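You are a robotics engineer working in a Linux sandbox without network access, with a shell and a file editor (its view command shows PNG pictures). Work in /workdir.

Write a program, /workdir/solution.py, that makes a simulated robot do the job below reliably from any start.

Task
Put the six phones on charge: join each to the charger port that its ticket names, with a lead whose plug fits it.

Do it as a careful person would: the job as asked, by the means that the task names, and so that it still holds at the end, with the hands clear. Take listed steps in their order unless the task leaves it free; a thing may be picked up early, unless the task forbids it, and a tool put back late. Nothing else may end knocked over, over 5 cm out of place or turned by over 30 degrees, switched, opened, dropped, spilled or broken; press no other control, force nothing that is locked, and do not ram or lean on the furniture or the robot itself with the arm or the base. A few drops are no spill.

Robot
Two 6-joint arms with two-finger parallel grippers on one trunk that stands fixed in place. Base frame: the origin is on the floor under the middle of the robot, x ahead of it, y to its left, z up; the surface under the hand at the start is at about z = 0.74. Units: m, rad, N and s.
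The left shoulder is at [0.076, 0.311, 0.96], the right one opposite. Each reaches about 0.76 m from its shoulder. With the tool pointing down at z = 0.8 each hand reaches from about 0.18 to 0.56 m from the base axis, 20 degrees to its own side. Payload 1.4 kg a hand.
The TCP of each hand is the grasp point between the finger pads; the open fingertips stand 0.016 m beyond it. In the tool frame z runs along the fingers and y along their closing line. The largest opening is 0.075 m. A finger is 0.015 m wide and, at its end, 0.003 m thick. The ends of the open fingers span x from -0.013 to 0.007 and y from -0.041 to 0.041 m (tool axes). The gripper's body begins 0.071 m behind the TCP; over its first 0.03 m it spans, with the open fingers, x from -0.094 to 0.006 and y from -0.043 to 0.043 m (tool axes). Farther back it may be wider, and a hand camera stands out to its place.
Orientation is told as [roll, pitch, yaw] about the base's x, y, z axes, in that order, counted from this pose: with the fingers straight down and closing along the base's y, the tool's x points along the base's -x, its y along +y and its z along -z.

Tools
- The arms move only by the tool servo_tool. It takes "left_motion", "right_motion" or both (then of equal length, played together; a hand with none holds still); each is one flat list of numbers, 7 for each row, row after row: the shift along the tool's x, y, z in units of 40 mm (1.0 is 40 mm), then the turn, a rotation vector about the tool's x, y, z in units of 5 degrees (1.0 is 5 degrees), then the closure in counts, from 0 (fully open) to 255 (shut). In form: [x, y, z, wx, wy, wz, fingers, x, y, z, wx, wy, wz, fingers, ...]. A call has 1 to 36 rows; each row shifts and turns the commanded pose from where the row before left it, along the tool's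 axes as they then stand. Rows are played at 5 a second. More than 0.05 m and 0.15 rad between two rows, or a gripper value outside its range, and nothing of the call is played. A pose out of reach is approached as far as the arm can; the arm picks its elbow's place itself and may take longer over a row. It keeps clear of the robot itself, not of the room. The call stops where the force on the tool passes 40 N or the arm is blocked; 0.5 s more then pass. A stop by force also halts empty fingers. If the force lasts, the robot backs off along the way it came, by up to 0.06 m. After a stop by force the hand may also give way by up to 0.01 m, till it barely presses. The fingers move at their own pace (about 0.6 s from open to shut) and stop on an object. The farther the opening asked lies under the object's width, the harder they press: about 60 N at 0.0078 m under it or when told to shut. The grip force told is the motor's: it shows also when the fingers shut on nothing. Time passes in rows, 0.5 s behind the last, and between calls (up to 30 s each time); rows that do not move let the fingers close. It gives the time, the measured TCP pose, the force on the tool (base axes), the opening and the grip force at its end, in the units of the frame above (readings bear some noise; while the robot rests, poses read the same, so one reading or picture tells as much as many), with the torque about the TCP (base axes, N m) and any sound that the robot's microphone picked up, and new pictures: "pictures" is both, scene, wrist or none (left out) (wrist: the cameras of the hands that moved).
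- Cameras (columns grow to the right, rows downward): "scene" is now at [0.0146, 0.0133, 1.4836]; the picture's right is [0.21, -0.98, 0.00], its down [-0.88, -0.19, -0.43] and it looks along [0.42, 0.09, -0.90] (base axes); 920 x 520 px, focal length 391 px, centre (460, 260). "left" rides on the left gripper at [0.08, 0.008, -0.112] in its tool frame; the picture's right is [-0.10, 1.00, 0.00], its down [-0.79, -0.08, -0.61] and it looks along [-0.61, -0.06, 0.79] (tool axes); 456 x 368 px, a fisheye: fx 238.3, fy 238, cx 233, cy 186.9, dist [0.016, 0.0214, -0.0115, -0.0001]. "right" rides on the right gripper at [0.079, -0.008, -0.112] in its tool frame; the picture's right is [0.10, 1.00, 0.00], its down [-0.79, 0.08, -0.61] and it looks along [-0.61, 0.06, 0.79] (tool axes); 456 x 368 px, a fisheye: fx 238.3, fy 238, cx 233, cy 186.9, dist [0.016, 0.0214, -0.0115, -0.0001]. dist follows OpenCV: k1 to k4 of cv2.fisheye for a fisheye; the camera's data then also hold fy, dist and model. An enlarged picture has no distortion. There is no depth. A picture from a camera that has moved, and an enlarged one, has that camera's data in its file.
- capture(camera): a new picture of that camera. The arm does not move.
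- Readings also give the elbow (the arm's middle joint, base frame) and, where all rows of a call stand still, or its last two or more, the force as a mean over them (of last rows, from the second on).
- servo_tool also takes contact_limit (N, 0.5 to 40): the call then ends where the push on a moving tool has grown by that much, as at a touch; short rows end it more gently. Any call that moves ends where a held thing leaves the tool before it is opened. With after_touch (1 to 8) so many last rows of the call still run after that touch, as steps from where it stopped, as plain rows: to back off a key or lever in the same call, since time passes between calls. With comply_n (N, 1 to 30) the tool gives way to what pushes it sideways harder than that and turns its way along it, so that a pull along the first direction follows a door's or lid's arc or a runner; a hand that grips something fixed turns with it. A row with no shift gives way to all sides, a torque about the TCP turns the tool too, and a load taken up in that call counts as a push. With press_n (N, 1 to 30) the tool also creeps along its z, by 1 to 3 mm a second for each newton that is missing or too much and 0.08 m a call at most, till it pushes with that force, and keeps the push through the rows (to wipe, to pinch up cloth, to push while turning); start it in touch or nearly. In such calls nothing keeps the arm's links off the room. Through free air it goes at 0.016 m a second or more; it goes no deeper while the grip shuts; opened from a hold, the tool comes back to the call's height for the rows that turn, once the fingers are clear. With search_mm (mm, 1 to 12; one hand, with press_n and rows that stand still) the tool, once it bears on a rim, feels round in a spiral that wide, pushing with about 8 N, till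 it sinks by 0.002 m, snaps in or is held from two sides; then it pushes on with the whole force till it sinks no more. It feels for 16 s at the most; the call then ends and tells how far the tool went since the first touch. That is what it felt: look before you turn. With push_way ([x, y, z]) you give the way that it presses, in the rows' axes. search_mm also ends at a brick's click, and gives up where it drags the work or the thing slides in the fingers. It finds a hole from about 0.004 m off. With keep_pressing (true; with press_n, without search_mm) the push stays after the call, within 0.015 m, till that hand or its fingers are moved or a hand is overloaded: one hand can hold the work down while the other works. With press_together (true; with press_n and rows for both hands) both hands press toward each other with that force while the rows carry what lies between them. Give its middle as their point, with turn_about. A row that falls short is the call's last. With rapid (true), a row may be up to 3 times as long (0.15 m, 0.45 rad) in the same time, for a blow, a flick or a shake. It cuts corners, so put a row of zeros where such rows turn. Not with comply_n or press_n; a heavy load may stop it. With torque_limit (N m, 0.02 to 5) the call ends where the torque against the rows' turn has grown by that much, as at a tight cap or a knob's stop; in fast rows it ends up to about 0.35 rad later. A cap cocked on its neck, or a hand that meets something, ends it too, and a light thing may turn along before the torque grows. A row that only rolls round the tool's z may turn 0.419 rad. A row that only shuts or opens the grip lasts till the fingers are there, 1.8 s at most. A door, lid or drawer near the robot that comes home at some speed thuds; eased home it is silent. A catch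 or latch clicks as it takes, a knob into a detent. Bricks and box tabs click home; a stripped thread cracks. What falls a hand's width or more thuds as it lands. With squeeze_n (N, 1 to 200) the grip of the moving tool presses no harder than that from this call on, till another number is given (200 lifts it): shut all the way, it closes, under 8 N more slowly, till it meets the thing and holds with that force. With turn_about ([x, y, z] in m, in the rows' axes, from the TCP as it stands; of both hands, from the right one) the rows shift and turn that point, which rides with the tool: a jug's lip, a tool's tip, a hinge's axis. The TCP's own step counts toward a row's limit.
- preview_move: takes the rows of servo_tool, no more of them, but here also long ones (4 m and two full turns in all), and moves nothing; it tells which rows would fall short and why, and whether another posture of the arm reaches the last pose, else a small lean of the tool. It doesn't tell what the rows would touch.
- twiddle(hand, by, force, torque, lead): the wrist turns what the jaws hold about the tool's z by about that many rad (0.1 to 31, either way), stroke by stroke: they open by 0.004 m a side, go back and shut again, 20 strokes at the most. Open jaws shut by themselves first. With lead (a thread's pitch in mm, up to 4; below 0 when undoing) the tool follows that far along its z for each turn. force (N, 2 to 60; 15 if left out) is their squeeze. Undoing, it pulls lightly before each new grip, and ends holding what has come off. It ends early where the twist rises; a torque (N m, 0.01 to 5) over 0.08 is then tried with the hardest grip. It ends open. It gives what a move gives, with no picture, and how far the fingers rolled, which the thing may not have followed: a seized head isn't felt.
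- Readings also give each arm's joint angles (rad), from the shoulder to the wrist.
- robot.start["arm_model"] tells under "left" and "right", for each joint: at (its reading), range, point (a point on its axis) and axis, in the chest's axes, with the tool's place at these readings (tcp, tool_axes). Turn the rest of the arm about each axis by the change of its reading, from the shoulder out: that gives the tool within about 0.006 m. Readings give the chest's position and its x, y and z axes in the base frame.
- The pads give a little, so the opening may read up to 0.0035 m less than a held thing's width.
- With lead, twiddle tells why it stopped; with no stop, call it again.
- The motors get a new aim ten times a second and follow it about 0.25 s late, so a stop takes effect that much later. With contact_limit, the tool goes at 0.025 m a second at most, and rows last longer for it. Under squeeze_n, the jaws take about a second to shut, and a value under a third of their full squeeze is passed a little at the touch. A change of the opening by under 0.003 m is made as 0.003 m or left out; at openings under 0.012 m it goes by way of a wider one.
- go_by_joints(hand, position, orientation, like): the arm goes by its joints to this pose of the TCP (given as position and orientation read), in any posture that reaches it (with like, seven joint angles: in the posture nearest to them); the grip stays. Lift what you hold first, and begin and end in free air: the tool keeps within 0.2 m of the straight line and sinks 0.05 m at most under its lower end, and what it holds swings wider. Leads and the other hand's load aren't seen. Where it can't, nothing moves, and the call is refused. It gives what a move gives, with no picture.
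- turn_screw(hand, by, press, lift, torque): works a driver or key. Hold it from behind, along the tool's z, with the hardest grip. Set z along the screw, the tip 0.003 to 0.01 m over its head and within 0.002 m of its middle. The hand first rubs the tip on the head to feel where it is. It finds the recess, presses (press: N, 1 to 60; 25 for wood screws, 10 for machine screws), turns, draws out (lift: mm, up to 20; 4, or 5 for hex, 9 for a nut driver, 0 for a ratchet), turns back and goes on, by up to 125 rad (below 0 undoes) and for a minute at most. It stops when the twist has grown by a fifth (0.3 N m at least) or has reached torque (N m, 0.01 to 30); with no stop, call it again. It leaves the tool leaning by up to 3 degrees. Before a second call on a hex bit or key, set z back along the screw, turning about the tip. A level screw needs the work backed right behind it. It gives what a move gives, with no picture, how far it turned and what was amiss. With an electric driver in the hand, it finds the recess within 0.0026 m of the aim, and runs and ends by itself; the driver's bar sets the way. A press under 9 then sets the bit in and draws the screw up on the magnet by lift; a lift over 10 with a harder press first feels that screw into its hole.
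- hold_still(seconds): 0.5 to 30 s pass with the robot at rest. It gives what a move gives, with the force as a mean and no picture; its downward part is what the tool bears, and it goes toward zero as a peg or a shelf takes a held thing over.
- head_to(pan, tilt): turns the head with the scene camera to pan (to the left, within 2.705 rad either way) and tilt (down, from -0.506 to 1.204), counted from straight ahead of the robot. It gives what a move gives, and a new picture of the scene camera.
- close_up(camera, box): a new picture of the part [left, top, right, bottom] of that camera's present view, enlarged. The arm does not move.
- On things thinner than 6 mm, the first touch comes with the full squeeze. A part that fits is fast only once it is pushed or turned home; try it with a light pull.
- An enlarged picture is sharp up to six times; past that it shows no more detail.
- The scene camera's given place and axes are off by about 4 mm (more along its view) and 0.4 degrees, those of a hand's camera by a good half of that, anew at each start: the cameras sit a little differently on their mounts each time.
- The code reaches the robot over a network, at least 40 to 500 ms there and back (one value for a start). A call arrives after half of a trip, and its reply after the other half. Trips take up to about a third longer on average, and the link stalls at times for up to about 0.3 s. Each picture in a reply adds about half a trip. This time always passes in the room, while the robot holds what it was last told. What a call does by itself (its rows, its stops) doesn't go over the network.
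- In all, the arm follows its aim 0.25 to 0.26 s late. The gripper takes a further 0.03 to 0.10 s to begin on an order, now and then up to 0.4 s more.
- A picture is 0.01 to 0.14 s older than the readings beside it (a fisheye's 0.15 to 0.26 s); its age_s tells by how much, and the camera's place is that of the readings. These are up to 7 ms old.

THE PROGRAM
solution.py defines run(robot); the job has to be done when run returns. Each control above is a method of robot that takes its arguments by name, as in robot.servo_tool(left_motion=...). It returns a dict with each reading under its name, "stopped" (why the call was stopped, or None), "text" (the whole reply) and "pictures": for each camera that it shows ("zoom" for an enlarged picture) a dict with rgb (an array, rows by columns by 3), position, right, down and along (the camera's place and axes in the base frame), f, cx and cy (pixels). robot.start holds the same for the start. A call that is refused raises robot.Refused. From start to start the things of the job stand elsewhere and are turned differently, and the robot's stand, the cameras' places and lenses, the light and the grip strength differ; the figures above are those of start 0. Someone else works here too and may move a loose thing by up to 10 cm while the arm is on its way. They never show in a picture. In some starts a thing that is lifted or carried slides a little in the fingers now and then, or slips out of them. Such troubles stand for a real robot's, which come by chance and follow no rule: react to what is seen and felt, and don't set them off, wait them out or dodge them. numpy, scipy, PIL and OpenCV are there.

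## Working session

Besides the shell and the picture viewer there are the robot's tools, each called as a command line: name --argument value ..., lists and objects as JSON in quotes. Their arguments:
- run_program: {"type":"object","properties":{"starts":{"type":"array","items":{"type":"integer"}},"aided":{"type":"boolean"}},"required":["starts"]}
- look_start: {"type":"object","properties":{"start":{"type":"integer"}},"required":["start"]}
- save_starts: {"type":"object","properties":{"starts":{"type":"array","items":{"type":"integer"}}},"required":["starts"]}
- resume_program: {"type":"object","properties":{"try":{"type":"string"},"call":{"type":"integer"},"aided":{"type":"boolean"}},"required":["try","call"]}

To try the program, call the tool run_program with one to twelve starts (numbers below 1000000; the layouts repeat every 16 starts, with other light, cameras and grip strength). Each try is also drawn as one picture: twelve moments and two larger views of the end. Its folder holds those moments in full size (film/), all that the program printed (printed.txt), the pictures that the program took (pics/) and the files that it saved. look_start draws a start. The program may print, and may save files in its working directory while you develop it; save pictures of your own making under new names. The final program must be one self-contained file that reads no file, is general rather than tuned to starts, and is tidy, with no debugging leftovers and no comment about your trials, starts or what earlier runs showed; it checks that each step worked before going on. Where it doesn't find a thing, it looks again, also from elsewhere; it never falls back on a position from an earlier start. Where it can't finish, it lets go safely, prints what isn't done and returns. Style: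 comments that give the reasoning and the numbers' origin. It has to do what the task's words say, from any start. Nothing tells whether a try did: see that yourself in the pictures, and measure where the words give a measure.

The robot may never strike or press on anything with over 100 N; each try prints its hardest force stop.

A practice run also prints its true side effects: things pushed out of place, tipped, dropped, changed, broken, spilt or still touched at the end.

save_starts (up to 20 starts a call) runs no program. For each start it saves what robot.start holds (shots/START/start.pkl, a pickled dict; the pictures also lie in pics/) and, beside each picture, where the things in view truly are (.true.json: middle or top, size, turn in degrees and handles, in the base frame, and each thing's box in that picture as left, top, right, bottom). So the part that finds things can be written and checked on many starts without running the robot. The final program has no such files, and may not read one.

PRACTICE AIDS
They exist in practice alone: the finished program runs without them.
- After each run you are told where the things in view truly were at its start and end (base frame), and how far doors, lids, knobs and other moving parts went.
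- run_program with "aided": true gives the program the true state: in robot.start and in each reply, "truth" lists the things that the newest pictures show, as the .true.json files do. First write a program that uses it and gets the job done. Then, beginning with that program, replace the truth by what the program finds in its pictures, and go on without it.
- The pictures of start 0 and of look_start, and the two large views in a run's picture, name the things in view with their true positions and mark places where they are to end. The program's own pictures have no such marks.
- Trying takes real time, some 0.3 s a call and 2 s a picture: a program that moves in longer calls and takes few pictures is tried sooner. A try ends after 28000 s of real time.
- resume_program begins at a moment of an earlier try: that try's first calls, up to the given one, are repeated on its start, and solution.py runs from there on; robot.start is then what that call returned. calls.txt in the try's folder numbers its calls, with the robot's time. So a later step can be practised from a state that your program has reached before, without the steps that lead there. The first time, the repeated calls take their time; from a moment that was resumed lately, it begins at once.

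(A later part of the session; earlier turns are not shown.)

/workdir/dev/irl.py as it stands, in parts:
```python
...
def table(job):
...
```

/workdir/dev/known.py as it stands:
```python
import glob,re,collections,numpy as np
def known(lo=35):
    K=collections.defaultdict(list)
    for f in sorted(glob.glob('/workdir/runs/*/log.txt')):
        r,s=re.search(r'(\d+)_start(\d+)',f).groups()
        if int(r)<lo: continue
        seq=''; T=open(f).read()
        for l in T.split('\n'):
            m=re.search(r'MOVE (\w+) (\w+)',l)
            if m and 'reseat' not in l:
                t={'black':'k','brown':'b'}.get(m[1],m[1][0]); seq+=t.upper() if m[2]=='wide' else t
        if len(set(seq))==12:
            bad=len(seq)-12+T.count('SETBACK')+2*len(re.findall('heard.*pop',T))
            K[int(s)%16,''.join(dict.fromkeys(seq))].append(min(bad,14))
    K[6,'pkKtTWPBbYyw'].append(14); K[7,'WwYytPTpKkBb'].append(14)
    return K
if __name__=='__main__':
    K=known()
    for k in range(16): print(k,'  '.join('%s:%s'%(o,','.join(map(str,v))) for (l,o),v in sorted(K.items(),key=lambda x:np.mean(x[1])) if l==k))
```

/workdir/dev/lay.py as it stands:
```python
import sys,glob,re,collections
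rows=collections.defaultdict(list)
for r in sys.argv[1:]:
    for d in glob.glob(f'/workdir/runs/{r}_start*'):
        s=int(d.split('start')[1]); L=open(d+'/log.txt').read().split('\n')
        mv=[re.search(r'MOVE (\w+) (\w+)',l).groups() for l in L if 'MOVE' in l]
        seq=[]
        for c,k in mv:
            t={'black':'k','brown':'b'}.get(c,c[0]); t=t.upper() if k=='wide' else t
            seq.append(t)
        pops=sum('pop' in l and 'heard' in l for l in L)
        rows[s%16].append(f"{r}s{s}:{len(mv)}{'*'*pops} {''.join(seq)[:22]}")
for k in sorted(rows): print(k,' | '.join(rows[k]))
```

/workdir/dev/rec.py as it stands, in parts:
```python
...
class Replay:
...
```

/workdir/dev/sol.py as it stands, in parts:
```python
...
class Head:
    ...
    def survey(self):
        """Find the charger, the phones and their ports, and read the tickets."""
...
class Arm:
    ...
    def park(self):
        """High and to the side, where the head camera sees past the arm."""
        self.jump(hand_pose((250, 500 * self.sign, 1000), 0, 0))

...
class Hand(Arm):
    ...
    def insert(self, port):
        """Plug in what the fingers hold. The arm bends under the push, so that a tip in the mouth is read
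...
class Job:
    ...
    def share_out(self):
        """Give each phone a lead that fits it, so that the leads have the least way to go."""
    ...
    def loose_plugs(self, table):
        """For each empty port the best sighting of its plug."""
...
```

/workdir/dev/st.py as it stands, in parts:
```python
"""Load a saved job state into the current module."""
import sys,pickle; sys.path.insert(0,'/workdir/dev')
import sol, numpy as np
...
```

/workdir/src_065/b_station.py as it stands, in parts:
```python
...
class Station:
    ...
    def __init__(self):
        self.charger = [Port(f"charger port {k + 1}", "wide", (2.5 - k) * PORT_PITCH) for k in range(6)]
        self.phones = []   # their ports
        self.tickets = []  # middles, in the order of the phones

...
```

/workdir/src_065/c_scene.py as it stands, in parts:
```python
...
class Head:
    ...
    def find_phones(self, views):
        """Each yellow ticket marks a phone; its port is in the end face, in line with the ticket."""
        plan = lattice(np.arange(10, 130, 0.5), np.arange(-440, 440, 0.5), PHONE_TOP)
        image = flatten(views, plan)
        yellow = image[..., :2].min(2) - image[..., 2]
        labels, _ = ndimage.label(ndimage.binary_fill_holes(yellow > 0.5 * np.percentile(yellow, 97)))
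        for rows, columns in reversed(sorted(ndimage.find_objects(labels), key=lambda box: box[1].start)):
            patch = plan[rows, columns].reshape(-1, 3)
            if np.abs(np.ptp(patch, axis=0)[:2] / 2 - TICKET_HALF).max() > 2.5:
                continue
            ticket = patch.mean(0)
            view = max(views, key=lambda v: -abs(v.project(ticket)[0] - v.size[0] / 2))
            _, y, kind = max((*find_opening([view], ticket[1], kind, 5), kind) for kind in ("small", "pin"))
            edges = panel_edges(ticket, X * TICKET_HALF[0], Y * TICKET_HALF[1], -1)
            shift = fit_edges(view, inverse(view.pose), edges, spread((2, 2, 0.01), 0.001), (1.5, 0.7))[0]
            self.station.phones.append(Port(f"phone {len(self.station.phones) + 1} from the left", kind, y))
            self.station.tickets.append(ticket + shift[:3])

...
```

run_program --starts '[337,338,339,342,343,345,346,347,348,349,350,351]'

```text
start 337: the program ran to its end; ended at 970 s after 617 calls; force stops 0; side effects: none; picture: runs/065_start337/film.png
truly, at the start (base frame, m): white lead middle [0.309, 0.044, 0.742]; white wide plug middle [0.45, 0.021, 0.744], turned -108.0 degrees; white small plug middle [0.438, -0.019, 0.744], turned -108.0 degrees; black lead middle [0.308, 0.218, 0.742]; black wide plug middle [0.422, 0.305, 0.745], turned -64.0 degrees; black pin plug middle [0.446, 0.27, 0.744], turned -62.0 degrees; yellow lead middle [0.32, -0.236, 0.743]; yellow wide plug middle [0.461, -0.241, 0.744], turned -98.0 degrees; yellow small plug middle [0.458, -0.283, 0.744], turned -100.0 degrees; teal lead middle [0.297, 0.246, 0.743]; teal wide plug middle [0.438, 0.21, 0.745], turned -115.0 degrees; teal small plug middle [0.417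, 0.169, 0.744], turned -111.0 degrees; pink lead middle [0.365, 0.107, 0.743]; pink wide plug middle [0.494, 0.176, 0.744], turned -94.0 degrees; pink small plug middle [0.492, 0.134, 0.744], turned -94.0 degrees; brown lead middle [0.295, -0.193, 0.742]
truly, at the end (base frame, m): white lead middle [0.406, -0.026, 0.75]; white wide plug middle [0.531, 0.105, 0.772], turned -90.0 degrees; white small plug middle [0.531, -0.146, 0.772], turned -91.0 degrees; black lead middle [0.429, 0.136, 0.755]; black wide plug middle [0.53, 0.003, 0.772], turned -90.0 degrees; black pin plug middle [0.535, 0.272, 0.772], turned -89.0 degrees; yellow lead middle [0.399, -0.131, 0.752]; yellow wide plug middle [0.53, -0.031, 0.772], turned -90.0 degrees; yellow small plug middle [0.531, -0.233, 0.772], turned -90.0 degrees; teal lead middle [0.427, 0.216, 0.753]; teal wide plug middle [0.531, 0.071, 0.772], turned -90.0 degrees; teal small plug middle [0.531, 0.359, 0.772], turned -89.0 degrees; pink lead middle [0.429, 0.057, 0.753]; pink wide plug middle [0.53, -0.065, 0.772], turned -90.0 degrees; pink small plug middle [0.531, 0.186, 0.772], turned -90.0 degrees; brown lead middle [0.429, -0.143, 0.755]
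T 771

start 338: the program ran to its end; ended at 800 s after 512 calls; force stops 0; side effects: none; picture: runs/065_start338/film.png
truly, at the start (base frame, m): white lead middle [0.325, 0.043, 0.743]; white wide plug middle [0.465, 0.013, 0.744], turned -112.0 degrees; white small plug middle [0.451, -0.027, 0.744], turned -111.0 degrees; black lead middle [0.337, 0.402, 0.742]; black wide plug middle [0.468, 0.344, 0.744], turned -122.0 degrees; black pin plug middle [0.449, 0.306, 0.744], turned -122.0 degrees; yellow lead middle [0.273, -0.22, 0.742]; yellow wide plug middle [0.413, -0.247, 0.744], turned -110.0 degrees; yellow small plug middle [0.4, -0.287, 0.744], turned -110.0 degrees; teal lead middle [0.313, 0.187, 0.742]; teal wide plug middle [0.45, 0.231, 0.744], turned -81.0 degrees; teal small plug middle [0.457, 0.189, 0.744], turned -81.0 degrees; pink lead middle [0.311, 0.113, 0.743]; pink wide plug middle [0.456, 0.128, 0.744], turned -91.0 degrees; pink small plug middle [0.45, 0.088, 0.744], turned -92.0 degrees; brown lead middle [0.337, -0.193, 0.742]
truly, at the end (base frame, m): white lead middle [0.411, -0.023, 0.75]; white wide plug middle [0.531, 0.105, 0.772], turned -90.0 degrees; white small plug middle [0.531, -0.146, 0.772], turned -90.0 degrees; black lead middle [0.427, 0.139, 0.753]; black wide plug middle [0.53, 0.003, 0.772], turned -90.0 degrees; black pin plug middle [0.535, 0.272, 0.772], turned -90.0 degrees; yellow lead middle [0.399, -0.13, 0.752]; yellow wide plug middle [0.53, -0.031, 0.772], turned -90.0 degrees; yellow small plug middle [0.532, -0.234, 0.772], turned -90.0 degrees; teal lead middle [0.433, 0.214, 0.753]; teal wide plug middle [0.531, 0.071, 0.772], turned -90.0 degrees; teal small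 plug middle [0.531, 0.36, 0.772], turned -90.0 degrees; pink lead middle [0.435, 0.053, 0.754]; pink wide plug middle [0.531, -0.065, 0.772], turned -90.0 degrees; pink small plug middle [0.532, 0.186, 0.772], turned -90.0 degrees; brown lead middle [0.432, -0.137, 0.754]
T 657

start 339: the program ran to its end; ended at 763 s after 501 calls; force stops 0; side effects: none; picture: runs/065_start339/film.png
truly, at the start (base frame, m): white lead middle [0.354, 0.02, 0.744]; white wide plug middle [0.498, -0.008, 0.744], turned -109.0 degrees; white small plug middle [0.477, -0.046, 0.744], turned -106.0 degrees; black lead middle [0.358, 0.369, 0.742]; black wide plug middle [0.498, 0.394, 0.744], turned -88.0 degrees; black pin plug middle [0.504, 0.352, 0.744], turned -88.0 degrees; yellow lead middle [0.301, -0.305, 0.742]; yellow wide plug middle [0.407, -0.209, 0.744], turned -56.0 degrees; yellow small plug middle [0.431, -0.244, 0.744], turned -56.0 degrees; teal lead middle [0.331, 0.234, 0.742]; teal wide plug middle [0.469, 0.198, 0.744], turned -113.0 degrees; teal small plug middle [0.453, 0.159, 0.744], turned -113.0 degrees; pink lead middle [0.296, 0.034, 0.743]; pink wide plug middle [0.428, 0.087, 0.744], turned -77.0 degrees; pink small plug middle [0.44, 0.049, 0.744], turned -76.0 degrees; brown lead middle [0.261, -0.032, 0.742]
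truly, at the end (base frame, m): white lead middle [0.412, -0.033, 0.751]; white wide plug middle [0.531, 0.105, 0.772], turned -90.0 degrees; white small plug middle [0.531, -0.146, 0.772], turned -90.0 degrees; black lead middle [0.427, 0.14, 0.752]; black wide plug middle [0.53, 0.003, 0.772], turned -91.0 degrees; black pin plug middle [0.535, 0.272, 0.772], turned -90.0 degrees; yellow lead middle [0.399, -0.134, 0.752]; yellow wide plug middle [0.531, -0.031, 0.772], turned -90.0 degrees; yellow small plug middle [0.531, -0.234, 0.772], turned -90.0 degrees; teal lead middle [0.434, 0.214, 0.751]; teal wide plug middle [0.531, 0.071, 0.772], turned -90.0 degrees; teal small plug middle [0.531, 0.359, 0.772], turned -89.0 degrees; pink lead middle [0.438, 0.046, 0.753]; pink wide plug middle [0.53, -0.065, 0.772], turned -90.0 degrees; pink small plug middle [0.531, 0.185, 0.772], turned -89.0 degrees; brown lead middle [0.441, -0.117, 0.757]
T 648

start 342: the program ran to its end; ended at 940 s after 503 calls; force stops 0; side effects: none; picture: runs/065_start342/film.png
truly, at the start (base frame, m): white lead middle [0.354, -0.001, 0.743]; white wide plug middle [0.491, -0.037, 0.744], turned -112.0 degrees; white small plug middle [0.478, -0.077, 0.744], turned -113.0 degrees; black lead middle [0.359, 0.327, 0.742]; black wide plug middle [0.495, 0.371, 0.744], turned -80.0 degrees; black pin plug middle [0.507, 0.33, 0.744], turned -80.0 degrees; yellow lead middle [0.278, -0.307, 0.742]; yellow wide plug middle [0.396, -0.226, 0.744], turned -64.0 degrees; yellow small plug middle [0.415, -0.263, 0.744], turned -64.0 degrees; teal lead middle [0.362, 0.175, 0.742]; teal wide plug middle [0.488, 0.185, 0.744], turned -66.0 degrees; teal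 small plug middle [0.506, 0.147, 0.744], turned -67.0 degrees; pink lead middle [0.332, 0.044, 0.743]; pink wide plug middle [0.45, 0.126, 0.744], turned -66.0 degrees; pink small plug middle [0.468, 0.088, 0.744], turned -64.0 degrees; brown lead middle [0.324, -0.142, 0.742]
truly, at the end (base frame, m): white lead middle [0.44, -0.006, 0.753]; white wide plug middle [0.531, 0.105, 0.772], turned -90.0 degrees; white small plug middle [0.531, -0.146, 0.772], turned -90.0 degrees; black lead middle [0.425, 0.142, 0.754]; black wide plug middle [0.531, 0.003, 0.772], turned -90.0 degrees; black pin plug middle [0.535, 0.272, 0.772], turned -90.0 degrees; yellow lead middle [0.399, -0.131, 0.751]; yellow wide plug middle [0.53, -0.031, 0.772], turned -89.0 degrees; yellow small plug middle [0.531, -0.234, 0.771], turned -90.0 degrees; teal lead middle [0.457, 0.222, 0.757]; teal wide plug middle [0.53, 0.071, 0.772], turned -90.0 degrees; teal small plug middle [0.531, 0.361, 0.772], turned -93.0 degrees; pink lead middle [0.45, 0.048, 0.758]; pink wide plug middle [0.53, -0.065, 0.772], turned -90.0 degrees; pink small plug middle [0.531, 0.186, 0.772], turned -91.0 degrees; brown lead middle [0.438, -0.13, 0.76]
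T 734

start 343: the program ran to its end; ended at 1025 s after 652 calls; force stops 0; side effects: none; picture: runs/065_start343/film.png
truly, at the start (base frame, m): white lead middle [0.324, 0.064, 0.744]; white wide plug middle [0.455, 0.006, 0.744], turned -122.0 degrees; white small plug middle [0.433, -0.029, 0.744], turned -123.0 degrees; black lead middle [0.297, 0.249, 0.742]; black wide plug middle [0.414, 0.332, 0.744], turned -63.0 degrees; black pin plug middle [0.437, 0.297, 0.744], turned -63.0 degrees; yellow lead middle [0.317, -0.173, 0.743]; yellow wide plug middle [0.458, -0.207, 0.744], turned -112.0 degrees; yellow small plug middle [0.437, -0.247, 0.744], turned -108.0 degrees; teal lead middle [0.367, 0.109, 0.743]; teal wide plug middle [0.487, 0.187, 0.744], turned -67.0 degrees; teal small plug middle [0.505, 0.15, 0.744], turned -67.0 degrees; pink lead middle [0.311, 0.1, 0.745]; pink wide plug middle [0.447, 0.146, 0.744], turned -79.0 degrees; pink small plug middle [0.454, 0.104, 0.744], turned -78.0 degrees; brown lead middle [0.304, -0.196, 0.743]
truly, at the end (base frame, m): white lead middle [0.469, 0.041, 0.757]; white wide plug middle [0.53, 0.105, 0.771], turned -90.0 degrees; white small plug middle [0.531, -0.145, 0.772], turned -91.0 degrees; black lead middle [0.429, 0.14, 0.751]; black wide plug middle [0.53, 0.003, 0.772], turned -91.0 degrees; black pin plug middle [0.535, 0.272, 0.772], turned -90.0 degrees; yellow lead middle [0.399, -0.135, 0.751]; yellow wide plug middle [0.53, -0.031, 0.772], turned -90.0 degrees; yellow small plug middle [0.531, -0.234, 0.772], turned -90.0 degrees; teal lead middle [0.461, 0.187, 0.761]; teal wide plug middle [0.53, 0.071, 0.772], turned -89.0 degrees; teal small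 plug middle [0.531, 0.359, 0.772], turned -88.0 degrees; pink lead middle [0.473, 0.092, 0.764]; pink wide plug middle [0.53, -0.065, 0.772], turned -90.0 degrees; pink small plug middle [0.531, 0.186, 0.772], turned -89.0 degrees; brown lead middle [0.429, -0.142, 0.754]
T 868

start 345: the program ran to its end; ended at 1100 s after 745 calls; force stops 0; side effects: none; picture: runs/065_start345/film.png
truly, at the start (base frame, m): white lead middle [0.313, -0.098, 0.743]; white wide plug middle [0.433, -0.012, 0.744], turned -61.0 degrees; white small plug middle [0.448, -0.06, 0.744], turned -63.0 degrees; black lead middle [0.365, 0.314, 0.742]; black wide plug middle [0.492, 0.289, 0.744], turned -89.0 degrees; black pin plug middle [0.498, 0.247, 0.744], turned -89.0 degrees; yellow lead middle [0.369, -0.37, 0.742]; yellow wide plug middle [0.486, -0.287, 0.744], turned -63.0 degrees; yellow small plug middle [0.505, -0.325, 0.744], turned -63.0 degrees; teal lead middle [0.301, 0.261, 0.742]; teal wide plug middle [0.443, 0.248, 0.744], turned -104.0 degrees; teal small plug middle [0.434, 0.207, 0.744], turned -104.0 degrees; pink lead middle [0.345, 0.031, 0.742]; pink wide plug middle [0.454, 0.122, 0.744], turned -59.0 degrees; pink small plug middle [0.478, 0.087, 0.744], turned -59.0 degrees; brown lead middle [0.339, -0.085, 0.743]
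truly, at the end (base frame, m): white lead middle [0.426, -0.055, 0.763]; white wide plug middle [0.531, 0.105, 0.772], turned -90.0 degrees; white small plug middle [0.531, -0.146, 0.772], turned -88.0 degrees; black lead middle [0.445, 0.137, 0.757]; black wide plug middle [0.53, 0.003, 0.772], turned -90.0 degrees; black pin plug middle [0.535, 0.272, 0.772], turned -91.0 degrees; yellow lead middle [0.416, -0.145, 0.764]; yellow wide plug middle [0.53, -0.031, 0.772], turned -89.0 degrees; yellow small plug middle [0.531, -0.234, 0.772], turned -90.0 degrees; teal lead middle [0.429, 0.21, 0.753]; teal wide plug middle [0.53, 0.071, 0.772], turned -90.0 degrees; teal small plug middle [0.532, 0.36, 0.772], turned -89.0 degrees; pink lead middle [0.421, 0.063, 0.751]; pink wide plug middle [0.53, -0.065, 0.772], turned -90.0 degrees; pink small plug middle [0.531, 0.186, 0.771], turned -89.0 degrees; brown lead middle [0.442, -0.137, 0.767]
T 954

start 346: the program ran to its end; ended at 1019 s after 674 calls; force stops 0; side effects: none; picture: runs/065_start346/film.png
truly, at the start (base frame, m): white lead middle [0.346, 0.031, 0.743]; white wide plug middle [0.493, 0.008, 0.744], turned -97.0 degrees; white small plug middle [0.471, -0.022, 0.744], turned -103.0 degrees; black lead middle [0.35, 0.378, 0.742]; black wide plug middle [0.482, 0.322, 0.744], turned -121.0 degrees; black pin plug middle [0.464, 0.284, 0.744], turned -121.0 degrees; yellow lead middle [0.373, -0.31, 0.742]; yellow wide plug middle [0.505, -0.253, 0.744], turned -75.0 degrees; yellow small plug middle [0.516, -0.294, 0.744], turned -75.0 degrees; teal lead middle [0.278, 0.238, 0.742]; teal wide plug middle [0.412, 0.188, 0.744], turned -119.0 degrees; teal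 small plug middle [0.392, 0.151, 0.744], turned -119.0 degrees; pink lead middle [0.354, 0.07, 0.743]; pink wide plug middle [0.495, 0.093, 0.744], turned -89.0 degrees; pink small plug middle [0.497, 0.052, 0.744], turned -92.0 degrees; brown lead middle [0.356, -0.227, 0.742]
truly, at the end (base frame, m): white lead middle [0.407, -0.013, 0.751]; white wide plug middle [0.531, 0.105, 0.772], turned -90.0 degrees; white small plug middle [0.531, -0.146, 0.772], turned -90.0 degrees; black lead middle [0.432, 0.134, 0.756]; black wide plug middle [0.53, 0.003, 0.772], turned -90.0 degrees; black pin plug middle [0.535, 0.272, 0.772], turned -90.0 degrees; yellow lead middle [0.4, -0.147, 0.751]; yellow wide plug middle [0.53, -0.031, 0.772], turned -90.0 degrees; yellow small plug middle [0.531, -0.234, 0.772], turned -90.0 degrees; teal lead middle [0.437, 0.216, 0.756]; teal wide plug middle [0.53, 0.071, 0.772], turned -91.0 degrees; teal small plug middle [0.532, 0.36, 0.772], turned -89.0 degrees; pink lead middle [0.425, 0.058, 0.753]; pink wide plug middle [0.53, -0.065, 0.772], turned -90.0 degrees; pink small plug middle [0.532, 0.186, 0.772], turned -90.0 degrees; brown lead middle [0.429, -0.143, 0.755]
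T 916

start 347: the program ran to its end; ended at 840 s after 498 calls; force stops 0; side effects: none; picture: runs/065_start347/film.png
truly, at the start (base frame, m): white lead middle [0.324, -0.053, 0.742]; white wide plug middle [0.461, -0.001, 0.744], turned -79.0 degrees; white small plug middle [0.463, -0.041, 0.744], turned -81.0 degrees; black lead middle [0.351, 0.432, 0.742]; black wide plug middle [0.476, 0.364, 0.744], turned -127.0 degrees; black pin plug middle [0.455, 0.327, 0.744], turned -127.0 degrees; yellow lead middle [0.374, -0.27, 0.742]; yellow wide plug middle [0.505, -0.212, 0.744], turned -74.0 degrees; yellow small plug middle [0.517, -0.252, 0.744], turned -74.0 degrees; teal lead middle [0.298, 0.17, 0.742]; teal wide plug middle [0.433, 0.217, 0.744], turned -79.0 degrees; teal small plug middle [0.442, 0.176, 0.744], turned -79.0 degrees; pink lead middle [0.384, 0.128, 0.742]; pink wide plug middle [0.517, 0.176, 0.744], turned -116.0 degrees; pink small plug middle [0.499, 0.138, 0.744], turned -116.0 degrees; brown lead middle [0.308, -0.093, 0.744]
truly, at the end (base frame, m): white lead middle [0.405, -0.023, 0.751]; white wide plug middle [0.531, 0.105, 0.772], turned -90.0 degrees; white small plug middle [0.531, -0.146, 0.772], turned -90.0 degrees; black lead middle [0.414, 0.144, 0.761]; black wide plug middle [0.53, 0.003, 0.771], turned -90.0 degrees; black pin plug middle [0.535, 0.272, 0.772], turned -90.0 degrees; yellow lead middle [0.409, -0.153, 0.751]; yellow wide plug middle [0.53, -0.031, 0.772], turned -90.0 degrees; yellow small plug middle [0.531, -0.234, 0.772], turned -90.0 degrees; teal lead middle [0.419, 0.21, 0.757]; teal wide plug middle [0.53, 0.071, 0.772], turned 88.0 degrees; teal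 small plug middle [0.531, 0.359, 0.772], turned -90.0 degrees; pink lead middle [0.429, 0.054, 0.753]; pink wide plug middle [0.53, -0.065, 0.772], turned -90.0 degrees; pink small plug middle [0.531, 0.186, 0.771], turned -90.0 degrees; brown lead middle [0.431, -0.14, 0.751]
T 651

start 348: the program ran to its end; ended at 779 s after 560 calls; force stops 0; side effects: none; picture: runs/065_start348/film.png
truly, at the start (base frame, m): white lead middle [0.379, -0.156, 0.743]; white wide plug middle [0.505, -0.099, 0.744], turned -72.0 degrees; white small plug middle [0.519, -0.139, 0.744], turned -72.0 degrees; black lead middle [0.33, 0.277, 0.742]; black wide plug middle [0.461, 0.33, 0.744], turned -77.0 degrees; black pin plug middle [0.478, 0.292, 0.744], turned -76.0 degrees; yellow lead middle [0.368, -0.276, 0.742]; yellow wide plug middle [0.487, -0.196, 0.744], turned -65.0 degrees; yellow small plug middle [0.506, -0.234, 0.744], turned -65.0 degrees; teal lead middle [0.335, 0.224, 0.743]; teal wide plug middle [0.477, 0.209, 0.744], turned -104.0 degrees; teal small plug middle [0.468, 0.168, 0.744], turned -105.0 degrees; pink lead middle [0.344, 0.103, 0.742]; pink wide plug middle [0.486, 0.116, 0.744], turned -93.0 degrees; pink small plug middle [0.485, 0.074, 0.744], turned -93.0 degrees; brown lead middle [0.293, -0.069, 0.742]
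truly, at the end (base frame, m): white lead middle [0.406, -0.018, 0.752]; white wide plug middle [0.531, 0.105, 0.772], turned -90.0 degrees; white small plug middle [0.531, -0.145, 0.772], turned -91.0 degrees; black lead middle [0.42, 0.15, 0.758]; black wide plug middle [0.531, 0.003, 0.772], turned -90.0 degrees; black pin plug middle [0.535, 0.272, 0.772], turned -90.0 degrees; yellow lead middle [0.401, -0.131, 0.751]; yellow wide plug middle [0.531, -0.031, 0.772], turned -90.0 degrees; yellow small plug middle [0.532, -0.234, 0.772], turned -90.0 degrees; teal lead middle [0.435, 0.216, 0.755]; teal wide plug middle [0.531, 0.071, 0.772], turned -90.0 degrees; teal small plug middle [0.531, 0.36, 0.772], turned -90.0 degrees; pink lead middle [0.423, 0.06, 0.751]; pink wide plug middle [0.53, -0.065, 0.772], turned -90.0 degrees; pink small plug middle [0.531, 0.186, 0.772], turned -90.0 degrees; brown lead middle [0.43, -0.143, 0.755]
T 687

start 349: the program ran to its end; ended at 923 s after 568 calls; force stops 0; side effects: none; picture: runs/065_start349/film.png
truly, at the start (base frame, m): white lead middle [0.296, -0.05, 0.742]; white wide plug middle [0.435, -0.016, 0.744], turned -85.0 degrees; white small plug middle [0.439, -0.058, 0.744], turned -85.0 degrees; black lead middle [0.276, 0.336, 0.742]; black wide plug middle [0.409, 0.284, 0.744], turned -120.0 degrees; black pin plug middle [0.392, 0.245, 0.744], turned -120.0 degrees; yellow lead middle [0.376, -0.353, 0.742]; yellow wide plug middle [0.502, -0.285, 0.744], turned -71.0 degrees; yellow small plug middle [0.517, -0.325, 0.744], turned -71.0 degrees; teal lead middle [0.377, 0.2, 0.742]; teal wide plug middle [0.512, 0.248, 0.744], turned -79.0 degrees; teal small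 plug middle [0.52, 0.206, 0.744], turned -79.0 degrees; pink lead middle [0.319, 0.078, 0.742]; pink wide plug middle [0.462, 0.069, 0.744], turned -102.0 degrees; pink small plug middle [0.454, 0.028, 0.744], turned -102.0 degrees; brown lead middle [0.388, -0.228, 0.742]
truly, at the end (base frame, m): white lead middle [0.406, -0.019, 0.752]; white wide plug middle [0.531, 0.105, 0.772], turned -90.0 degrees; white small plug middle [0.532, -0.146, 0.772], turned -90.0 degrees; black lead middle [0.426, 0.135, 0.755]; black wide plug middle [0.53, 0.003, 0.772], turned -91.0 degrees; black pin plug middle [0.535, 0.272, 0.772], turned -90.0 degrees; yellow lead middle [0.423, -0.14, 0.755]; yellow wide plug middle [0.53, -0.031, 0.772], turned -90.0 degrees; yellow small plug middle [0.531, -0.233, 0.772], turned -90.0 degrees; teal lead middle [0.434, 0.214, 0.753]; teal wide plug middle [0.53, 0.071, 0.772], turned -90.0 degrees; teal small plug middle [0.531, 0.36, 0.772], turned -90.0 degrees; pink lead middle [0.424, 0.06, 0.75]; pink wide plug middle [0.53, -0.065, 0.772], turned -91.0 degrees; pink small plug middle [0.531, 0.186, 0.772], turned -90.0 degrees; brown lead middle [0.432, -0.141, 0.756]
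T 704

start 350: the program ran to its end; ended at 812 s after 565 calls; force stops 0; side effects: none; picture: runs/065_start350/film.png
truly, at the start (base frame, m): white lead middle [0.277, -0.007, 0.742]; white wide plug middle [0.417, 0.018, 0.744], turned -88.0 degrees; white small plug middle [0.42, -0.024, 0.744], turned -88.0 degrees; black lead middle [0.276, 0.271, 0.743]; black wide plug middle [0.409, 0.336, 0.744], turned -76.0 degrees; black pin plug middle [0.415, 0.294, 0.744], turned -70.0 degrees; yellow lead middle [0.328, -0.378, 0.742]; yellow wide plug middle [0.428, -0.276, 0.744], turned -53.0 degrees; yellow small plug middle [0.454, -0.309, 0.744], turned -53.0 degrees; teal lead middle [0.31, 0.264, 0.743]; teal wide plug middle [0.435, 0.197, 0.744], turned -123.0 degrees; teal small plug middle [0.411, 0.162, 0.744], turned -128.0 degrees; pink lead middle [0.361, 0.067, 0.742]; pink wide plug middle [0.5, 0.038, 0.744], turned -110.0 degrees; pink small plug middle [0.486, -0.002, 0.744], turned -110.0 degrees; brown lead middle [0.312, -0.179, 0.742]
truly, at the end (base frame, m): white lead middle [0.406, -0.021, 0.751]; white wide plug middle [0.531, 0.105, 0.772], turned -90.0 degrees; white small plug middle [0.531, -0.146, 0.772], turned -90.0 degrees; black lead middle [0.454, 0.138, 0.765]; black wide plug middle [0.53, 0.003, 0.772], turned -91.0 degrees; black pin plug middle [0.535, 0.272, 0.772], turned -91.0 degrees; yellow lead middle [0.399, -0.13, 0.752]; yellow wide plug middle [0.531, -0.031, 0.772], turned -90.0 degrees; yellow small plug middle [0.531, -0.234, 0.771], turned -90.0 degrees; teal lead middle [0.464, 0.193, 0.765]; teal wide plug middle [0.53, 0.071, 0.772], turned -90.0 degrees; teal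 small plug middle [0.531, 0.359, 0.772], turned -89.0 degrees; pink lead middle [0.423, 0.063, 0.751]; pink wide plug middle [0.53, -0.065, 0.772], turned -90.0 degrees; pink small plug middle [0.531, 0.185, 0.772], turned -90.0 degrees; brown lead middle [0.43, -0.141, 0.753]
T 702

start 351: the program ran to its end; ended at 899 s after 493 calls; force stops 0; side effects: none; picture: runs/065_start351/film.png
truly, at the start (base frame, m): white lead middle [0.301, 0.007, 0.743]; white wide plug middle [0.446, 0.004, 0.744], turned -97.0 degrees; white small plug middle [0.435, -0.032, 0.744], turned -90.0 degrees; black lead middle [0.355, 0.33, 0.742]; black wide plug middle [0.498, 0.341, 0.744], turned -94.0 degrees; black pin plug middle [0.499, 0.298, 0.744], turned -94.0 degrees; yellow lead middle [0.295, -0.348, 0.742]; yellow wide plug middle [0.401, -0.251, 0.744], turned -56.0 degrees; yellow small plug middle [0.425, -0.286, 0.744], turned -56.0 degrees; teal lead middle [0.313, 0.243, 0.742]; teal wide plug middle [0.456, 0.228, 0.744], turned -104.0 degrees; teal small plug middle [0.446, 0.187, 0.744], turned -105.0 degrees; pink lead middle [0.312, 0.041, 0.742]; pink wide plug middle [0.445, 0.104, 0.744], turned -67.0 degrees; pink small plug middle [0.45, 0.06, 0.744], turned -69.0 degrees; brown lead middle [0.308, -0.181, 0.742]
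truly, at the end (base frame, m): white lead middle [0.407, -0.005, 0.75]; white wide plug middle [0.531, 0.105, 0.772], turned -90.0 degrees; white small plug middle [0.531, -0.146, 0.772], turned -91.0 degrees; black lead middle [0.43, 0.135, 0.753]; black wide plug middle [0.531, 0.003, 0.772], turned -90.0 degrees; black pin plug middle [0.535, 0.272, 0.772], turned -90.0 degrees; yellow lead middle [0.399, -0.13, 0.753]; yellow wide plug middle [0.531, -0.031, 0.772], turned -90.0 degrees; yellow small plug middle [0.532, -0.234, 0.772], turned -90.0 degrees; teal lead middle [0.43, 0.216, 0.755]; teal wide plug middle [0.53, 0.071, 0.772], turned -90.0 degrees; teal small plug middle [0.532, 0.36, 0.772], turned -90.0 degrees; pink lead middle [0.426, 0.061, 0.754]; pink wide plug middle [0.53, -0.065, 0.772], turned -90.0 degrees; pink small plug middle [0.531, 0.186, 0.772], turned -90.0 degrees; brown lead middle [0.43, -0.142, 0.753]
T 649
```

```bash
cd /workdir; python3 dev/lay.py 065; grep -h "DONE" runs/065_*/log.txt | tr '\n' ' '; for s in 337 343 345 346 349 350; do echo "== $s"; grep -E "MOVE|SETB|NOTE|pop|plan|stopped" runs/065_start$s/log.txt | awk '/plan/{p=$3" "$4" "$6; next} /MOVE/{printf "\n%s %s", $0, p; next} {$1=""; printf " |%s", $0}' | sed -E 's/ +/ /g; s/ plug / /; s/charger port /c/; s/ from the left//; s/MOVE //; s/NOTE //g; s/SETBACK/!!/g' | grep -E "\||room (-|[0-3] )" | cut -c1-230; done
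```

```text
1 065s337:18 PpWwYytTKKKKKKkkbB
2 065s338:12 pWwPTktKBYby
3 065s339:12 TktwPpWKBYyb
6 065s342:12 btpWBwPkTKYy
7 065s343:21 WwktTTtTPppppppWKBYyb
9 065s345:20 pybwWWBBBBBBPYTtKkkk
10 065s346:14* wPpWKTtTkkYybB
11 065s347:12 WBwbPpktTKYy
12 065s348:15 PtpTWWwbBBBYykK
13 065s349:12 PtpTWBybwYKk
14 065s350:15 PpwWWWBYbytTKKk
15 065s351:12 PWpwBYbyKtTk
[617] DONE 12 [512] DONE 12 [501] DONE 12 [503] DONE 12 [652] DONE 12 [745] DONE 12 [674] DONE 12 [498] DONE 12 [560] DONE 12 [568] DONE 12 [565] DONE 12 [493] DONE 12 == 337
[355] black wide [-113. 268.] 67 c4 ['l'] q1.13 land 0 slide 35 room -2 bBKk 7.8 7.8 | tow right [-210. 173.] [ 0. -80.] -13 | stopped: stopped in row 2 (right hand): the held thing left the tool; the commanded pose is now the mea
[371] black wide [-135. 188.] -55 c4 ['l'] q0.70 land -42 slide 58 room 3 bBKk 10.1 10.1 | !! the black wide plug is not where it was seen
[387] black wide [-118. 197.] 37 c4 ['l'] q1.03 land 21 slide 0 room 7 bBKk 5.9 5.9 | !! the fingers closed on something else than the black wide plug | again right (array([-123., 200.]), 68, 0.5) (array([-127., 201.]), 39, 1.01)
[416] black wide [-127. 201.] 39 c4 ['l'] q1.01 land 0 slide 0 room -2 bBKk 8.6 8.6 | tow right [-190. 149.] [-38. -25.] 1 | stopped: stopped in row 2 (right hand): the held thing left the tool; the commanded pose is now the measu
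[441] black wide [-128. 200.] 43 c4 ['l'] q1.05 land 21 slide 0 room 2 bBKk 7.2 7.2 | tow left [-210. 133.] [ 8. 44.] -2 | tow grip 3.0 6.3
[457] black wide [-106. 221.] 23 c4 ['l'] q1.38 land 0 slide 0 room 3 bBKk 5.8 5.8
[493] black pin [-121. 193.] 62 phone 2 ['l'] q1.33 land 3 slide 0 room 7 kbB 5.0 5.0 | tow left [-144. 146.] [-64. -48.] 15 | tow grip 2.7 6.2
[509] black pin [-166. 166.] 74 phone 2 ['l', 'r'] q1.45 land 0 slide 13 room 7 kbB 5.8 5.8 | stopped: stopped in row 12 (left hand): the arm was blocked; the commanded pose is now the measured one
== 343
[200] teal wide [-75. 172.] -7 c2 ['l'] q1.15 land 0 slide 34 room -2 PTpKBYyb 16.5 17.8 | tow left [-132. 178.] [-73. -33.] 16 | tow grip 1.6 0.1 | !! the fingers did not close on one cord
[215] teal wide [-74. 172.] -7 c2 ['l'] q1.15 land -3 slide 37 room -2 PTpKBYyb 16.4 18.4 | tow left [-107. 178.] [-78. -17.] 11 | tow grip 2.8 7.3 | !! the arm was held back
[231] teal small reseat phone 1 ['left'] PTpKBYyb 16.4 18.4 | droop 1.00 [-2.25 -1.32 0.12] [ 0.29 0.55 19.58] | stopped: stopped in row 12 (left hand): the arm was blocked; the commanded pose is now the measured one
[327] pink small [-39. 94.] 69 phone 3 ['l', 'r'] q1.21 land 0 slide 0 room -21 HOLD5/-12 pKBYyb 8.2 8.2 | tow right [-112. -3.] [-76. -24.] -3 | stopped: stopped in row 2 (right hand): the held thing left the tool; the commanded 
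[342] pink small [-38. 95.] 68 phone 3 ['l', 'r'] q1.25 land 0 slide 0 room -23 HOLD5/-12 KpBYyb 8.3 8.4 | tow right [-127. -5.] [-79. -11.] -4 | tow grip 2.5 6.5
[358] pink small [-69. 53.] 39 phone 3 ['l', 'r'] q1.12 land 0 slide 29 room -2 pKBYyb 12.6 12.6 | !! a cord is caught on the pink small plug
[380] pink small [-67. 54.] 36 phone 3 ['l', 'r'] q1.02 land 0 slide 29 room -2 pKBYyb 12.2 12.2 | tow left [-137. 7.] [-38. -70.] 8 | tow grip 2.8 8.7 | !! the arm was held back
[396] pink small [-109. 35.] 58 phone 3 ['l', 'r'] q1.26 land -42 slide 56 room 7 pKBYyb 9.8 9.8 | !! the pink small plug is not where it was seen
[412] pink small [-96. 34.] 62 phone 3 ['l', 'r'] q1.33 land 0 slide 29 room -2 pKBYyb 10.5 10.5
[451] white wide reseat c1 ['left'] pKBYyb 10.5 10.5 | droop 0.80 [-1.52 0.79 -0.3 ] [ 0.29 7.32 -10.12]
== 345
[205] white wide [-128. -52.] 59 c1 ['l', 'r'] q1.43 land 0 slide 0 room 7 HOLD0/-14 BPWYTtKk 10.4 10.4 | !! the white wide plug sits badly in the fingers
[292] brown wide [-10. -37.] 84 c3 ['r'] q1.48 land 0 slide 0 room -30 HOLD5/-12 BPYTtKk 7.9 7.9 | tow right [ -46. -141.] [-78. -16.] -13 | tow grip 1.9 0.1 | !! the fingers did not close on one cord
[307] brown wide [-10. -36.] 85 c3 ['r'] q1.47 land 0 slide 0 room -30 HOLD5/-12 BPYTtKk 7.9 7.9 | tow right [ -29. -123.] [-69. -40.] -10 | tow grip 2.5 6.8
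[323] brown wide [-34. -96.] 71 c3 ['r'] q1.48 land 0 slide 0 room 7 BPYTtKk 8.5 8.5 | heel -44 4.7 True | !! the fingers closed on something else than the brown wide plug
[342] brown wide [-23. -96.] 66 c3 ['r'] q1.35 land 0 slide 0 room 7 HOLD5/-12 BPYTtKk 8.6 8.6 | tow right [ -34. -120.] [-60. -53.] 10 | tow grip 2.7 5.3
[358] brown wide [ -83. -145.] 82 c3 ['r'] q1.49 land 0 slide 0 room 7 PBYTtKk 10.6 10.6 | heel -36 7.4 True | !! the fingers closed on something else than the brown wide plug
[604] black pin [-22. 217.] 77 phone 2 ['l'] q1.35 land 0 slide 0 room -13 HOLD5/-12 k 0.6 0.6 | tow left [-78. 131.] [-13. -79.] -16 | tow grip 2.5 7.5
[620] black pin [-35. 145.] 87 phone 2 ['l'] q1.33 land 0 slide 15 room 7 HOLD0/-14 k 2.5 2.5 | stopped: stopped in row 9 (left hand): the arm was blocked; the commanded pose is now the measured one | stopped: stopped in row 9 (le
== 346
[286] teal small [-103. 100.] 34 phone 1 ['l', 'r'] q1.10 land -42 slide 65 room 1 ktYybB 12.7 14.5 | heard pop | lost c2 teal wide plug
[352] teal wide [-49. 264.] -86 c2 ['l'] q1.34 land -6 slide 13 room 2 TkYybB 7.3 7.3 | propped 4.8
[391] black pin [-25. 265.] 64 phone 2 ['l'] q1.46 land 0 slide 0 room 7 HOLD2/0 kYybB 5.2 5.2 | !! the black pin plug does not go into phone 2 from the left
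[472] black pin [-121. 264.] 20 phone 2 ['l'] q1.46 land -3 slide 14 room 7 kYybB 6.6 6.6 | shove
== 349
[376] white small [-103. -77.] -21 phone 4 ['l', 'r'] q1.45 land -30 slide 46 room 7 wYKk 6.5 6.5 | stopped: stopped in row 7 (right hand): the arm was blocked; the commanded pose is now the measured one
[533] black pin [-154. 237.] 61 phone 2 ['l'] q1.49 land 0 slide 0 room 7 k 1.5 1.5 | stopped: stopped in row 12 (left hand): the arm was blocked; the commanded pose is now the measured one
== 350
[170] white wide [-127. -5.] 12 c1 ['l', 'r'] q1.33 land -15 slide 33 room 7 WBYbytTKk 5.3 5.3 | !! a cord is caught on the white wide plug
[196] white wide [-128. -3.] 12 c1 ['l', 'r'] q1.19 land -15 slide 35 room 7 WBYbytTKk 5.5 5.5 | tow right [-153. -8.] [-36. -27.] 19 | tow grip 2.7 5.0
[476] black wide [-118. 288.] 65 c4 ['l'] q1.46 land 3 slide 0 room -1 Kk 4.5 9.6 | tow left [-132. 258.] [-43. -12.] 12 | tow grip 2.7 8.0
```

```bash
cd /workdir; for s in 337 343 345 346 350; do echo "== $s $(grep plan runs/065_start$s/log.txt | awk '{printf "%s %s/%s; ", $3,$4,$6}' | cut -c1-300)"; done; python3 dev/known.py | cut -c1-200 | grep -E "^(1|7|9|10|14) "; python3 dev/series.py 065s345 0 800 5 >/dev/null; cp v/a.png v/b.png;  python3 dev/series.py 065s337 0 800 5
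```

```text
== 337 PWwpYBybtTKk 8.8/0.0; pWwYBybTtKk 9.6/13.4; tTWwKkYByb 10.5/11.2; wYBybtTKk 8.9/9.0; YBybtTKk 6.5/7.4; ytTKkbB 6.8/9.0; tTKkbB 6.1/6.1; TKkbB 5.0/5.0; bBKk 7.8/7.8; bBKk 10.1/10.1; bBKk 5.9/5.9; bBKk 8.6/8.6; bBKk 7.2/7.2; bBKk 5.8/5.8; kbB 5.0/5.0; kbB 5.8/5.8; bB 2.9/2.9; B 1.5/1.5; 
== 343 WwkTPtpKBYyb 15.0/0.0; wTPpktKBYyb 14.1/14.2; ktTPpKBYyb 16.2/19.6; tTPpKBYyb 15.8/15.8; PTpKBYyb 16.5/17.8; PTpKBYyb 16.4/18.4; TPpKBYyb 14.8/14.8; PpKBYyb 8.1/8.1; pKBYyb 8.2/8.2; KpBYyb 8.3/8.4; pKBYyb 12.6/12.6; pKBYyb 12.2/12.2; pKBYyb 9.8/9.8; pKBYyb 10.5/10.5; KBYyb 4.1/4.1; BYyb 4.2/4.2; Yyb
== 345 pybwWBPYTtKk 15.7/0.0; WBwPYybTtKk 13.8/14.1; WBwYPbTtKk 12.9/13.1; BwWPYTtKk 14.4/15.6; BPWYTtKk 10.4/10.4; BWPYTtKk 8.4/8.6; BPYTtKk 7.9/7.9; BPYTtKk 7.9/7.9; BPYTtKk 8.5/8.5; BPYTtKk 8.6/8.6; PBYTtKk 10.6/10.6; BPYTtKk 10.5/10.5; PYTtKk 6.8/6.8; YtTKk 6.9/7.0; tTKk 5.4/5.6; Ktk 2.4/3.5; Kk 2.2/2.
== 346 wPpWKTtkYybB 10.7/0.0; PWpKTtkYybB 10.8/12.2; pYybWBKTtk 11.4/11.7; WKTtkYybB 7.1/7.1; KTtkYybB 6.5/6.5; kYyTtbB 7.4/8.2; ktYybB 12.7/14.5; TkYybB 7.3/7.3; kYybB 5.2/5.2; kYybB 6.6/6.6; YybB 4.8/4.8; ybB 3.5/3.5; bB 3.4/3.4; B 2.4/2.4; 
== 350 PWpwBYbytTKk 5.3/0.0; pwWBYbytTKk 4.9/9.8; wWBYbytTKk 6.2/6.2; WBYbytTKk 5.3/5.3; WBYbytTKk 5.5/5.5; WBYbytTKk 4.8/4.8; BYbytTKk 4.5/4.5; bYytTKk 3.8/4.0; ybtTKk 3.9/3.9; ytTKk 4.6/4.6; tTKk 3.5/3.5; TkK 1.1/3.1; Kk 4.5/9.6; Kk 3.6/3.6; k 1.6/1.6; 
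1 wWPptkTKYbyB:0  wWYbyBPptkTK:1,1,1,0,1  wWPptTBYybKk:5  tTPpWwYybBKk:9  PpWwYytTKkbB:9
7 WTktwPpKBbyY:0  WwBYybkTPtpK:0  WTwkPtpKYybB:1  WwyBbYTktPpK:1  WwbBYyTktPpK:1  WBwybYTPpKkt:2  kWwtPpKTYyBb:4  WwYytPpkKTBb:4  WTktwPpKYybB:7  wWYyTkPtpKbB:8  WwYybBktPTpK:10  WTktwPpKYyBb:12,14  W
9 pWBwPyYbtKkT:0,0,0  pWybBwYPtKkT:1  pWybBwPYtKkT:3  ybwpWBPYKktT:12  pybwWBPYTtKk:13  YyBbPpwWTtKk:14
10 wPpWKtTkYybB:0,0  wpPWKtkTYybB:0  pPYybBWwKktT:1  wPpWKTtkYybB:5  wpPWKkYybBtT:7
14 wPpWybYBTtKk:0,0,0  wWpPtTYybBkK:3  tPTpwWByYbKk:4  PpwWBYbytTKk:4  tPpTwWybYBKk:5  PpTtwWybYBKk:14
```

View /workdir/v/b.png

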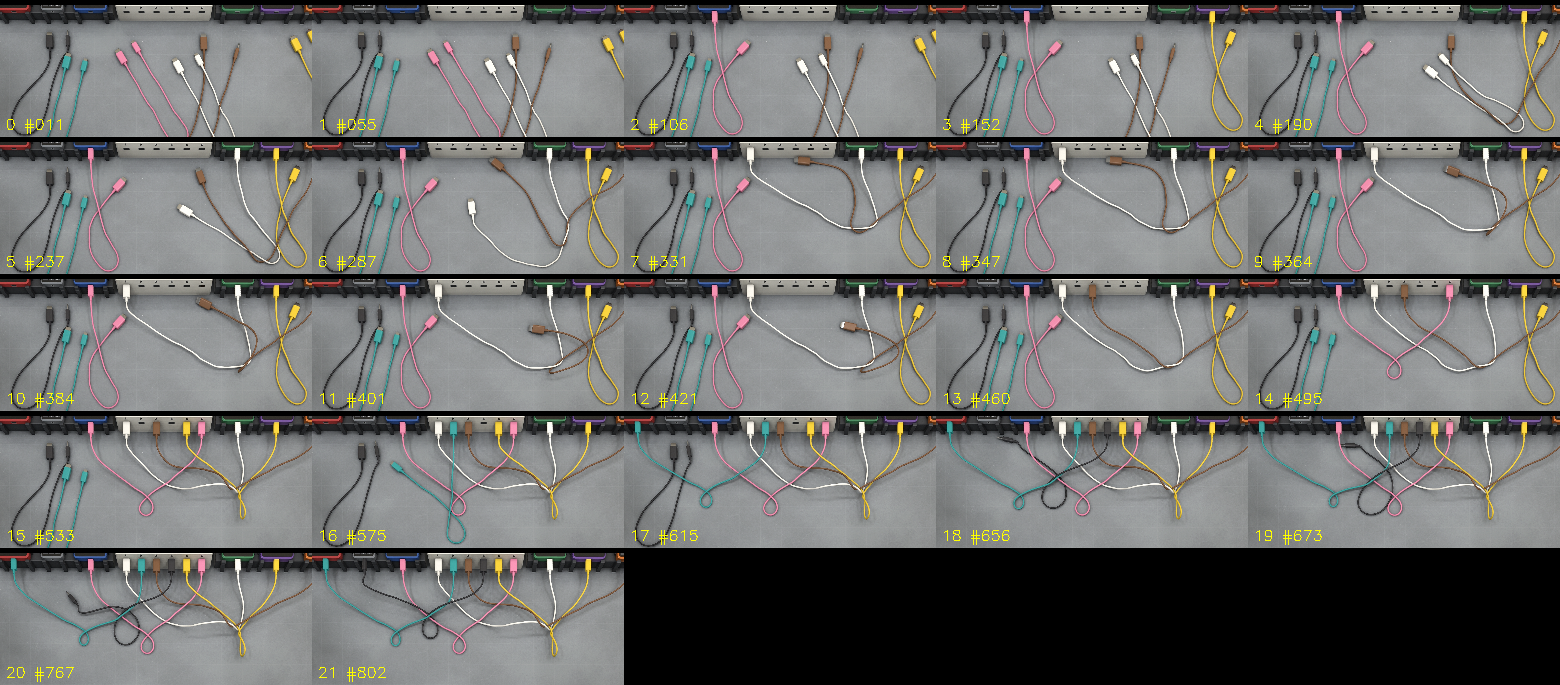

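View /workdir/v/a.png

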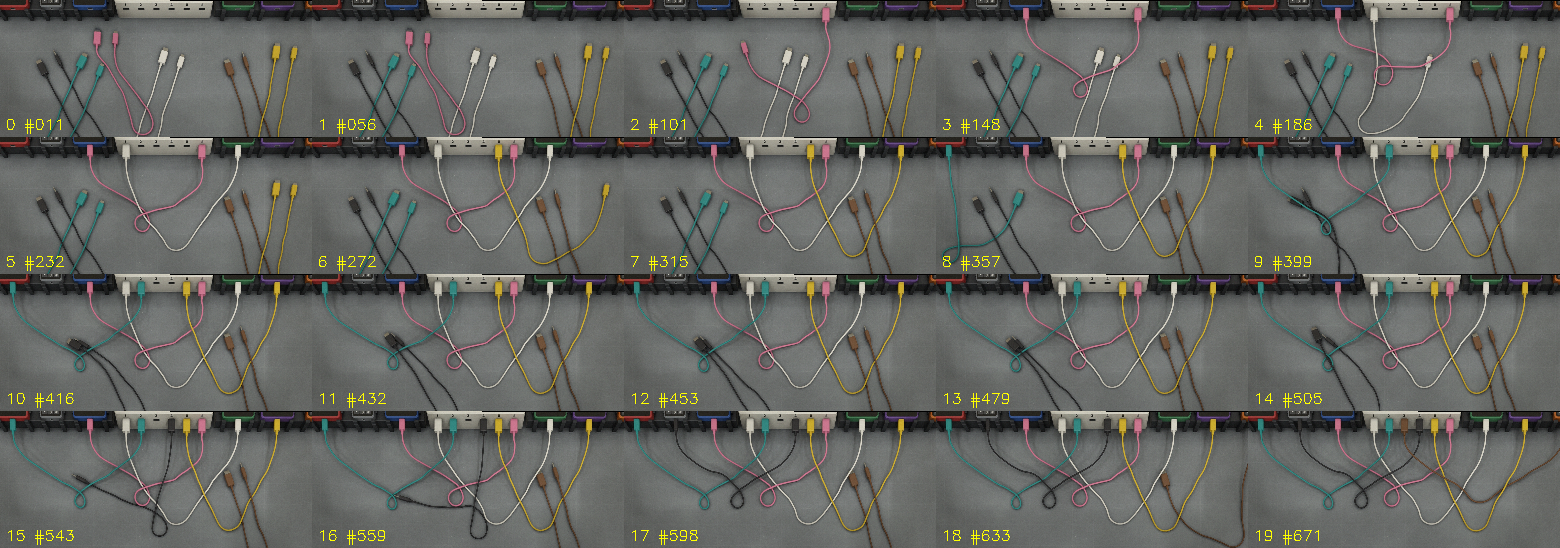

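```bash
cd /workdir; cat dev/rec.py | sed -n '/class Replay/,$p'; cat > dev/first.py <<'E'
import sys,pickle,os; sys.path.insert(0,'/workdir/dev')
import sol,rec
sol.DBG=lambda *a:None; sol.SHOW=lambda *a:None
class P(pickle.Pickler):
    def persistent_id(s,o):
        if isinstance(o,rec.Replay): return 'robot'
for run in sys.argv[1:]:
    R=rec.Replay(run); name=os.path.basename(run).replace('_start','s'); job=sol.Job(R)
    try:
        job.head.survey() if False else None
        for hand in job.hands: hand.park()
        job.head.survey(); job.share_out(); job.plugs=job.loose_plugs(job.table)
    except BaseException as e: print(name,repr(e)[:80]); continue
    job.head.overview.rgb=None; job.table.views=None
    if len(job.plugs)==12: P(open(f'/workdir/dev/states/one{name}.pkl','wb')).dump(job)
    print(name,len(job.plugs),end='; ',flush=True)
E
(OMP_NUM_THREADS=1 python3 dev/first.py runs/065_* runs/048_* runs/055_* > /tmp/f1.txt 2>&1 &); time OMP_NUM_THREADS=1 python3 dev/first.py runs/061_* runs/049_* runs/054_*; sleep 10; cat /tmp/f1.txt; du -sh dev/states; df -h /workdir | tail -1
```

```text
class Replay:
    class Refused(Exception): pass
    def __init__(s,run): s.log=load(run); s.start=unpack(s.log[0][2]); s.n=0; s.last=s.start
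    def __getattr__(s,name):
        def call(**kw):
            s.n+=1
            if s.n>=len(s.log): raise SystemExit('end of record')
            if s.log[s.n][0]!=name: raise SystemExit(f'diverged at {s.n}: {name} vs {s.log[s.n][0]}')
            s.last=unpack(s.log[s.n][2]); return s.last
        return call
061s320 12; 061s321 12; 061s323 12; 061s324 12; 061s326 12; 061s327 12; 061s329 12; 061s330 12; 061s332 12; 061s333 12; 061s334 12; 061s335 12; 049s128 12; 049s130 12; 049s131 12; 049s133 12; 049s134 12; 049s135 12; 049s136 12; 049s138 12; 049s139 12; 049s140 12; 049s141 12; 049s143 12; 054s163 12; 054s165 12; 054s166 12; 054s167 12; 054s168 12; 054s171 12; 054s172 12; 054s173 12; 054s175 12; 054s179 12; 054s183 12; 054s188 12; 065s337 12; 065s338 12; 065s339 12; 065s342 12; 065s343 12; 065s345 12; 065s346 12; 065s347 12; 065s348 12; 065s349 12; 065s350 12; 065s351 12; 048s100 12; 048s101 12; 048s103 12; 048s105 12; 048s108 12; 048s110 12; 048s113 12; 048s116 12; 048s119 12; 048s121 12; 048s97 12; 048s99 12; 055s177 12; 055s181 12; 055s182 12; 055s187 12; 055s190 12; 055s191 12; 055s195 12; 055s197 12; 055s199 12; 055s213 12; 055s215 12; 055s231 12; 2.5G	dev/states
/dev/vda        252G   30G   52G  37% /
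real	4m57.724s
user	4m47.203s
sys	0m2.760s
```

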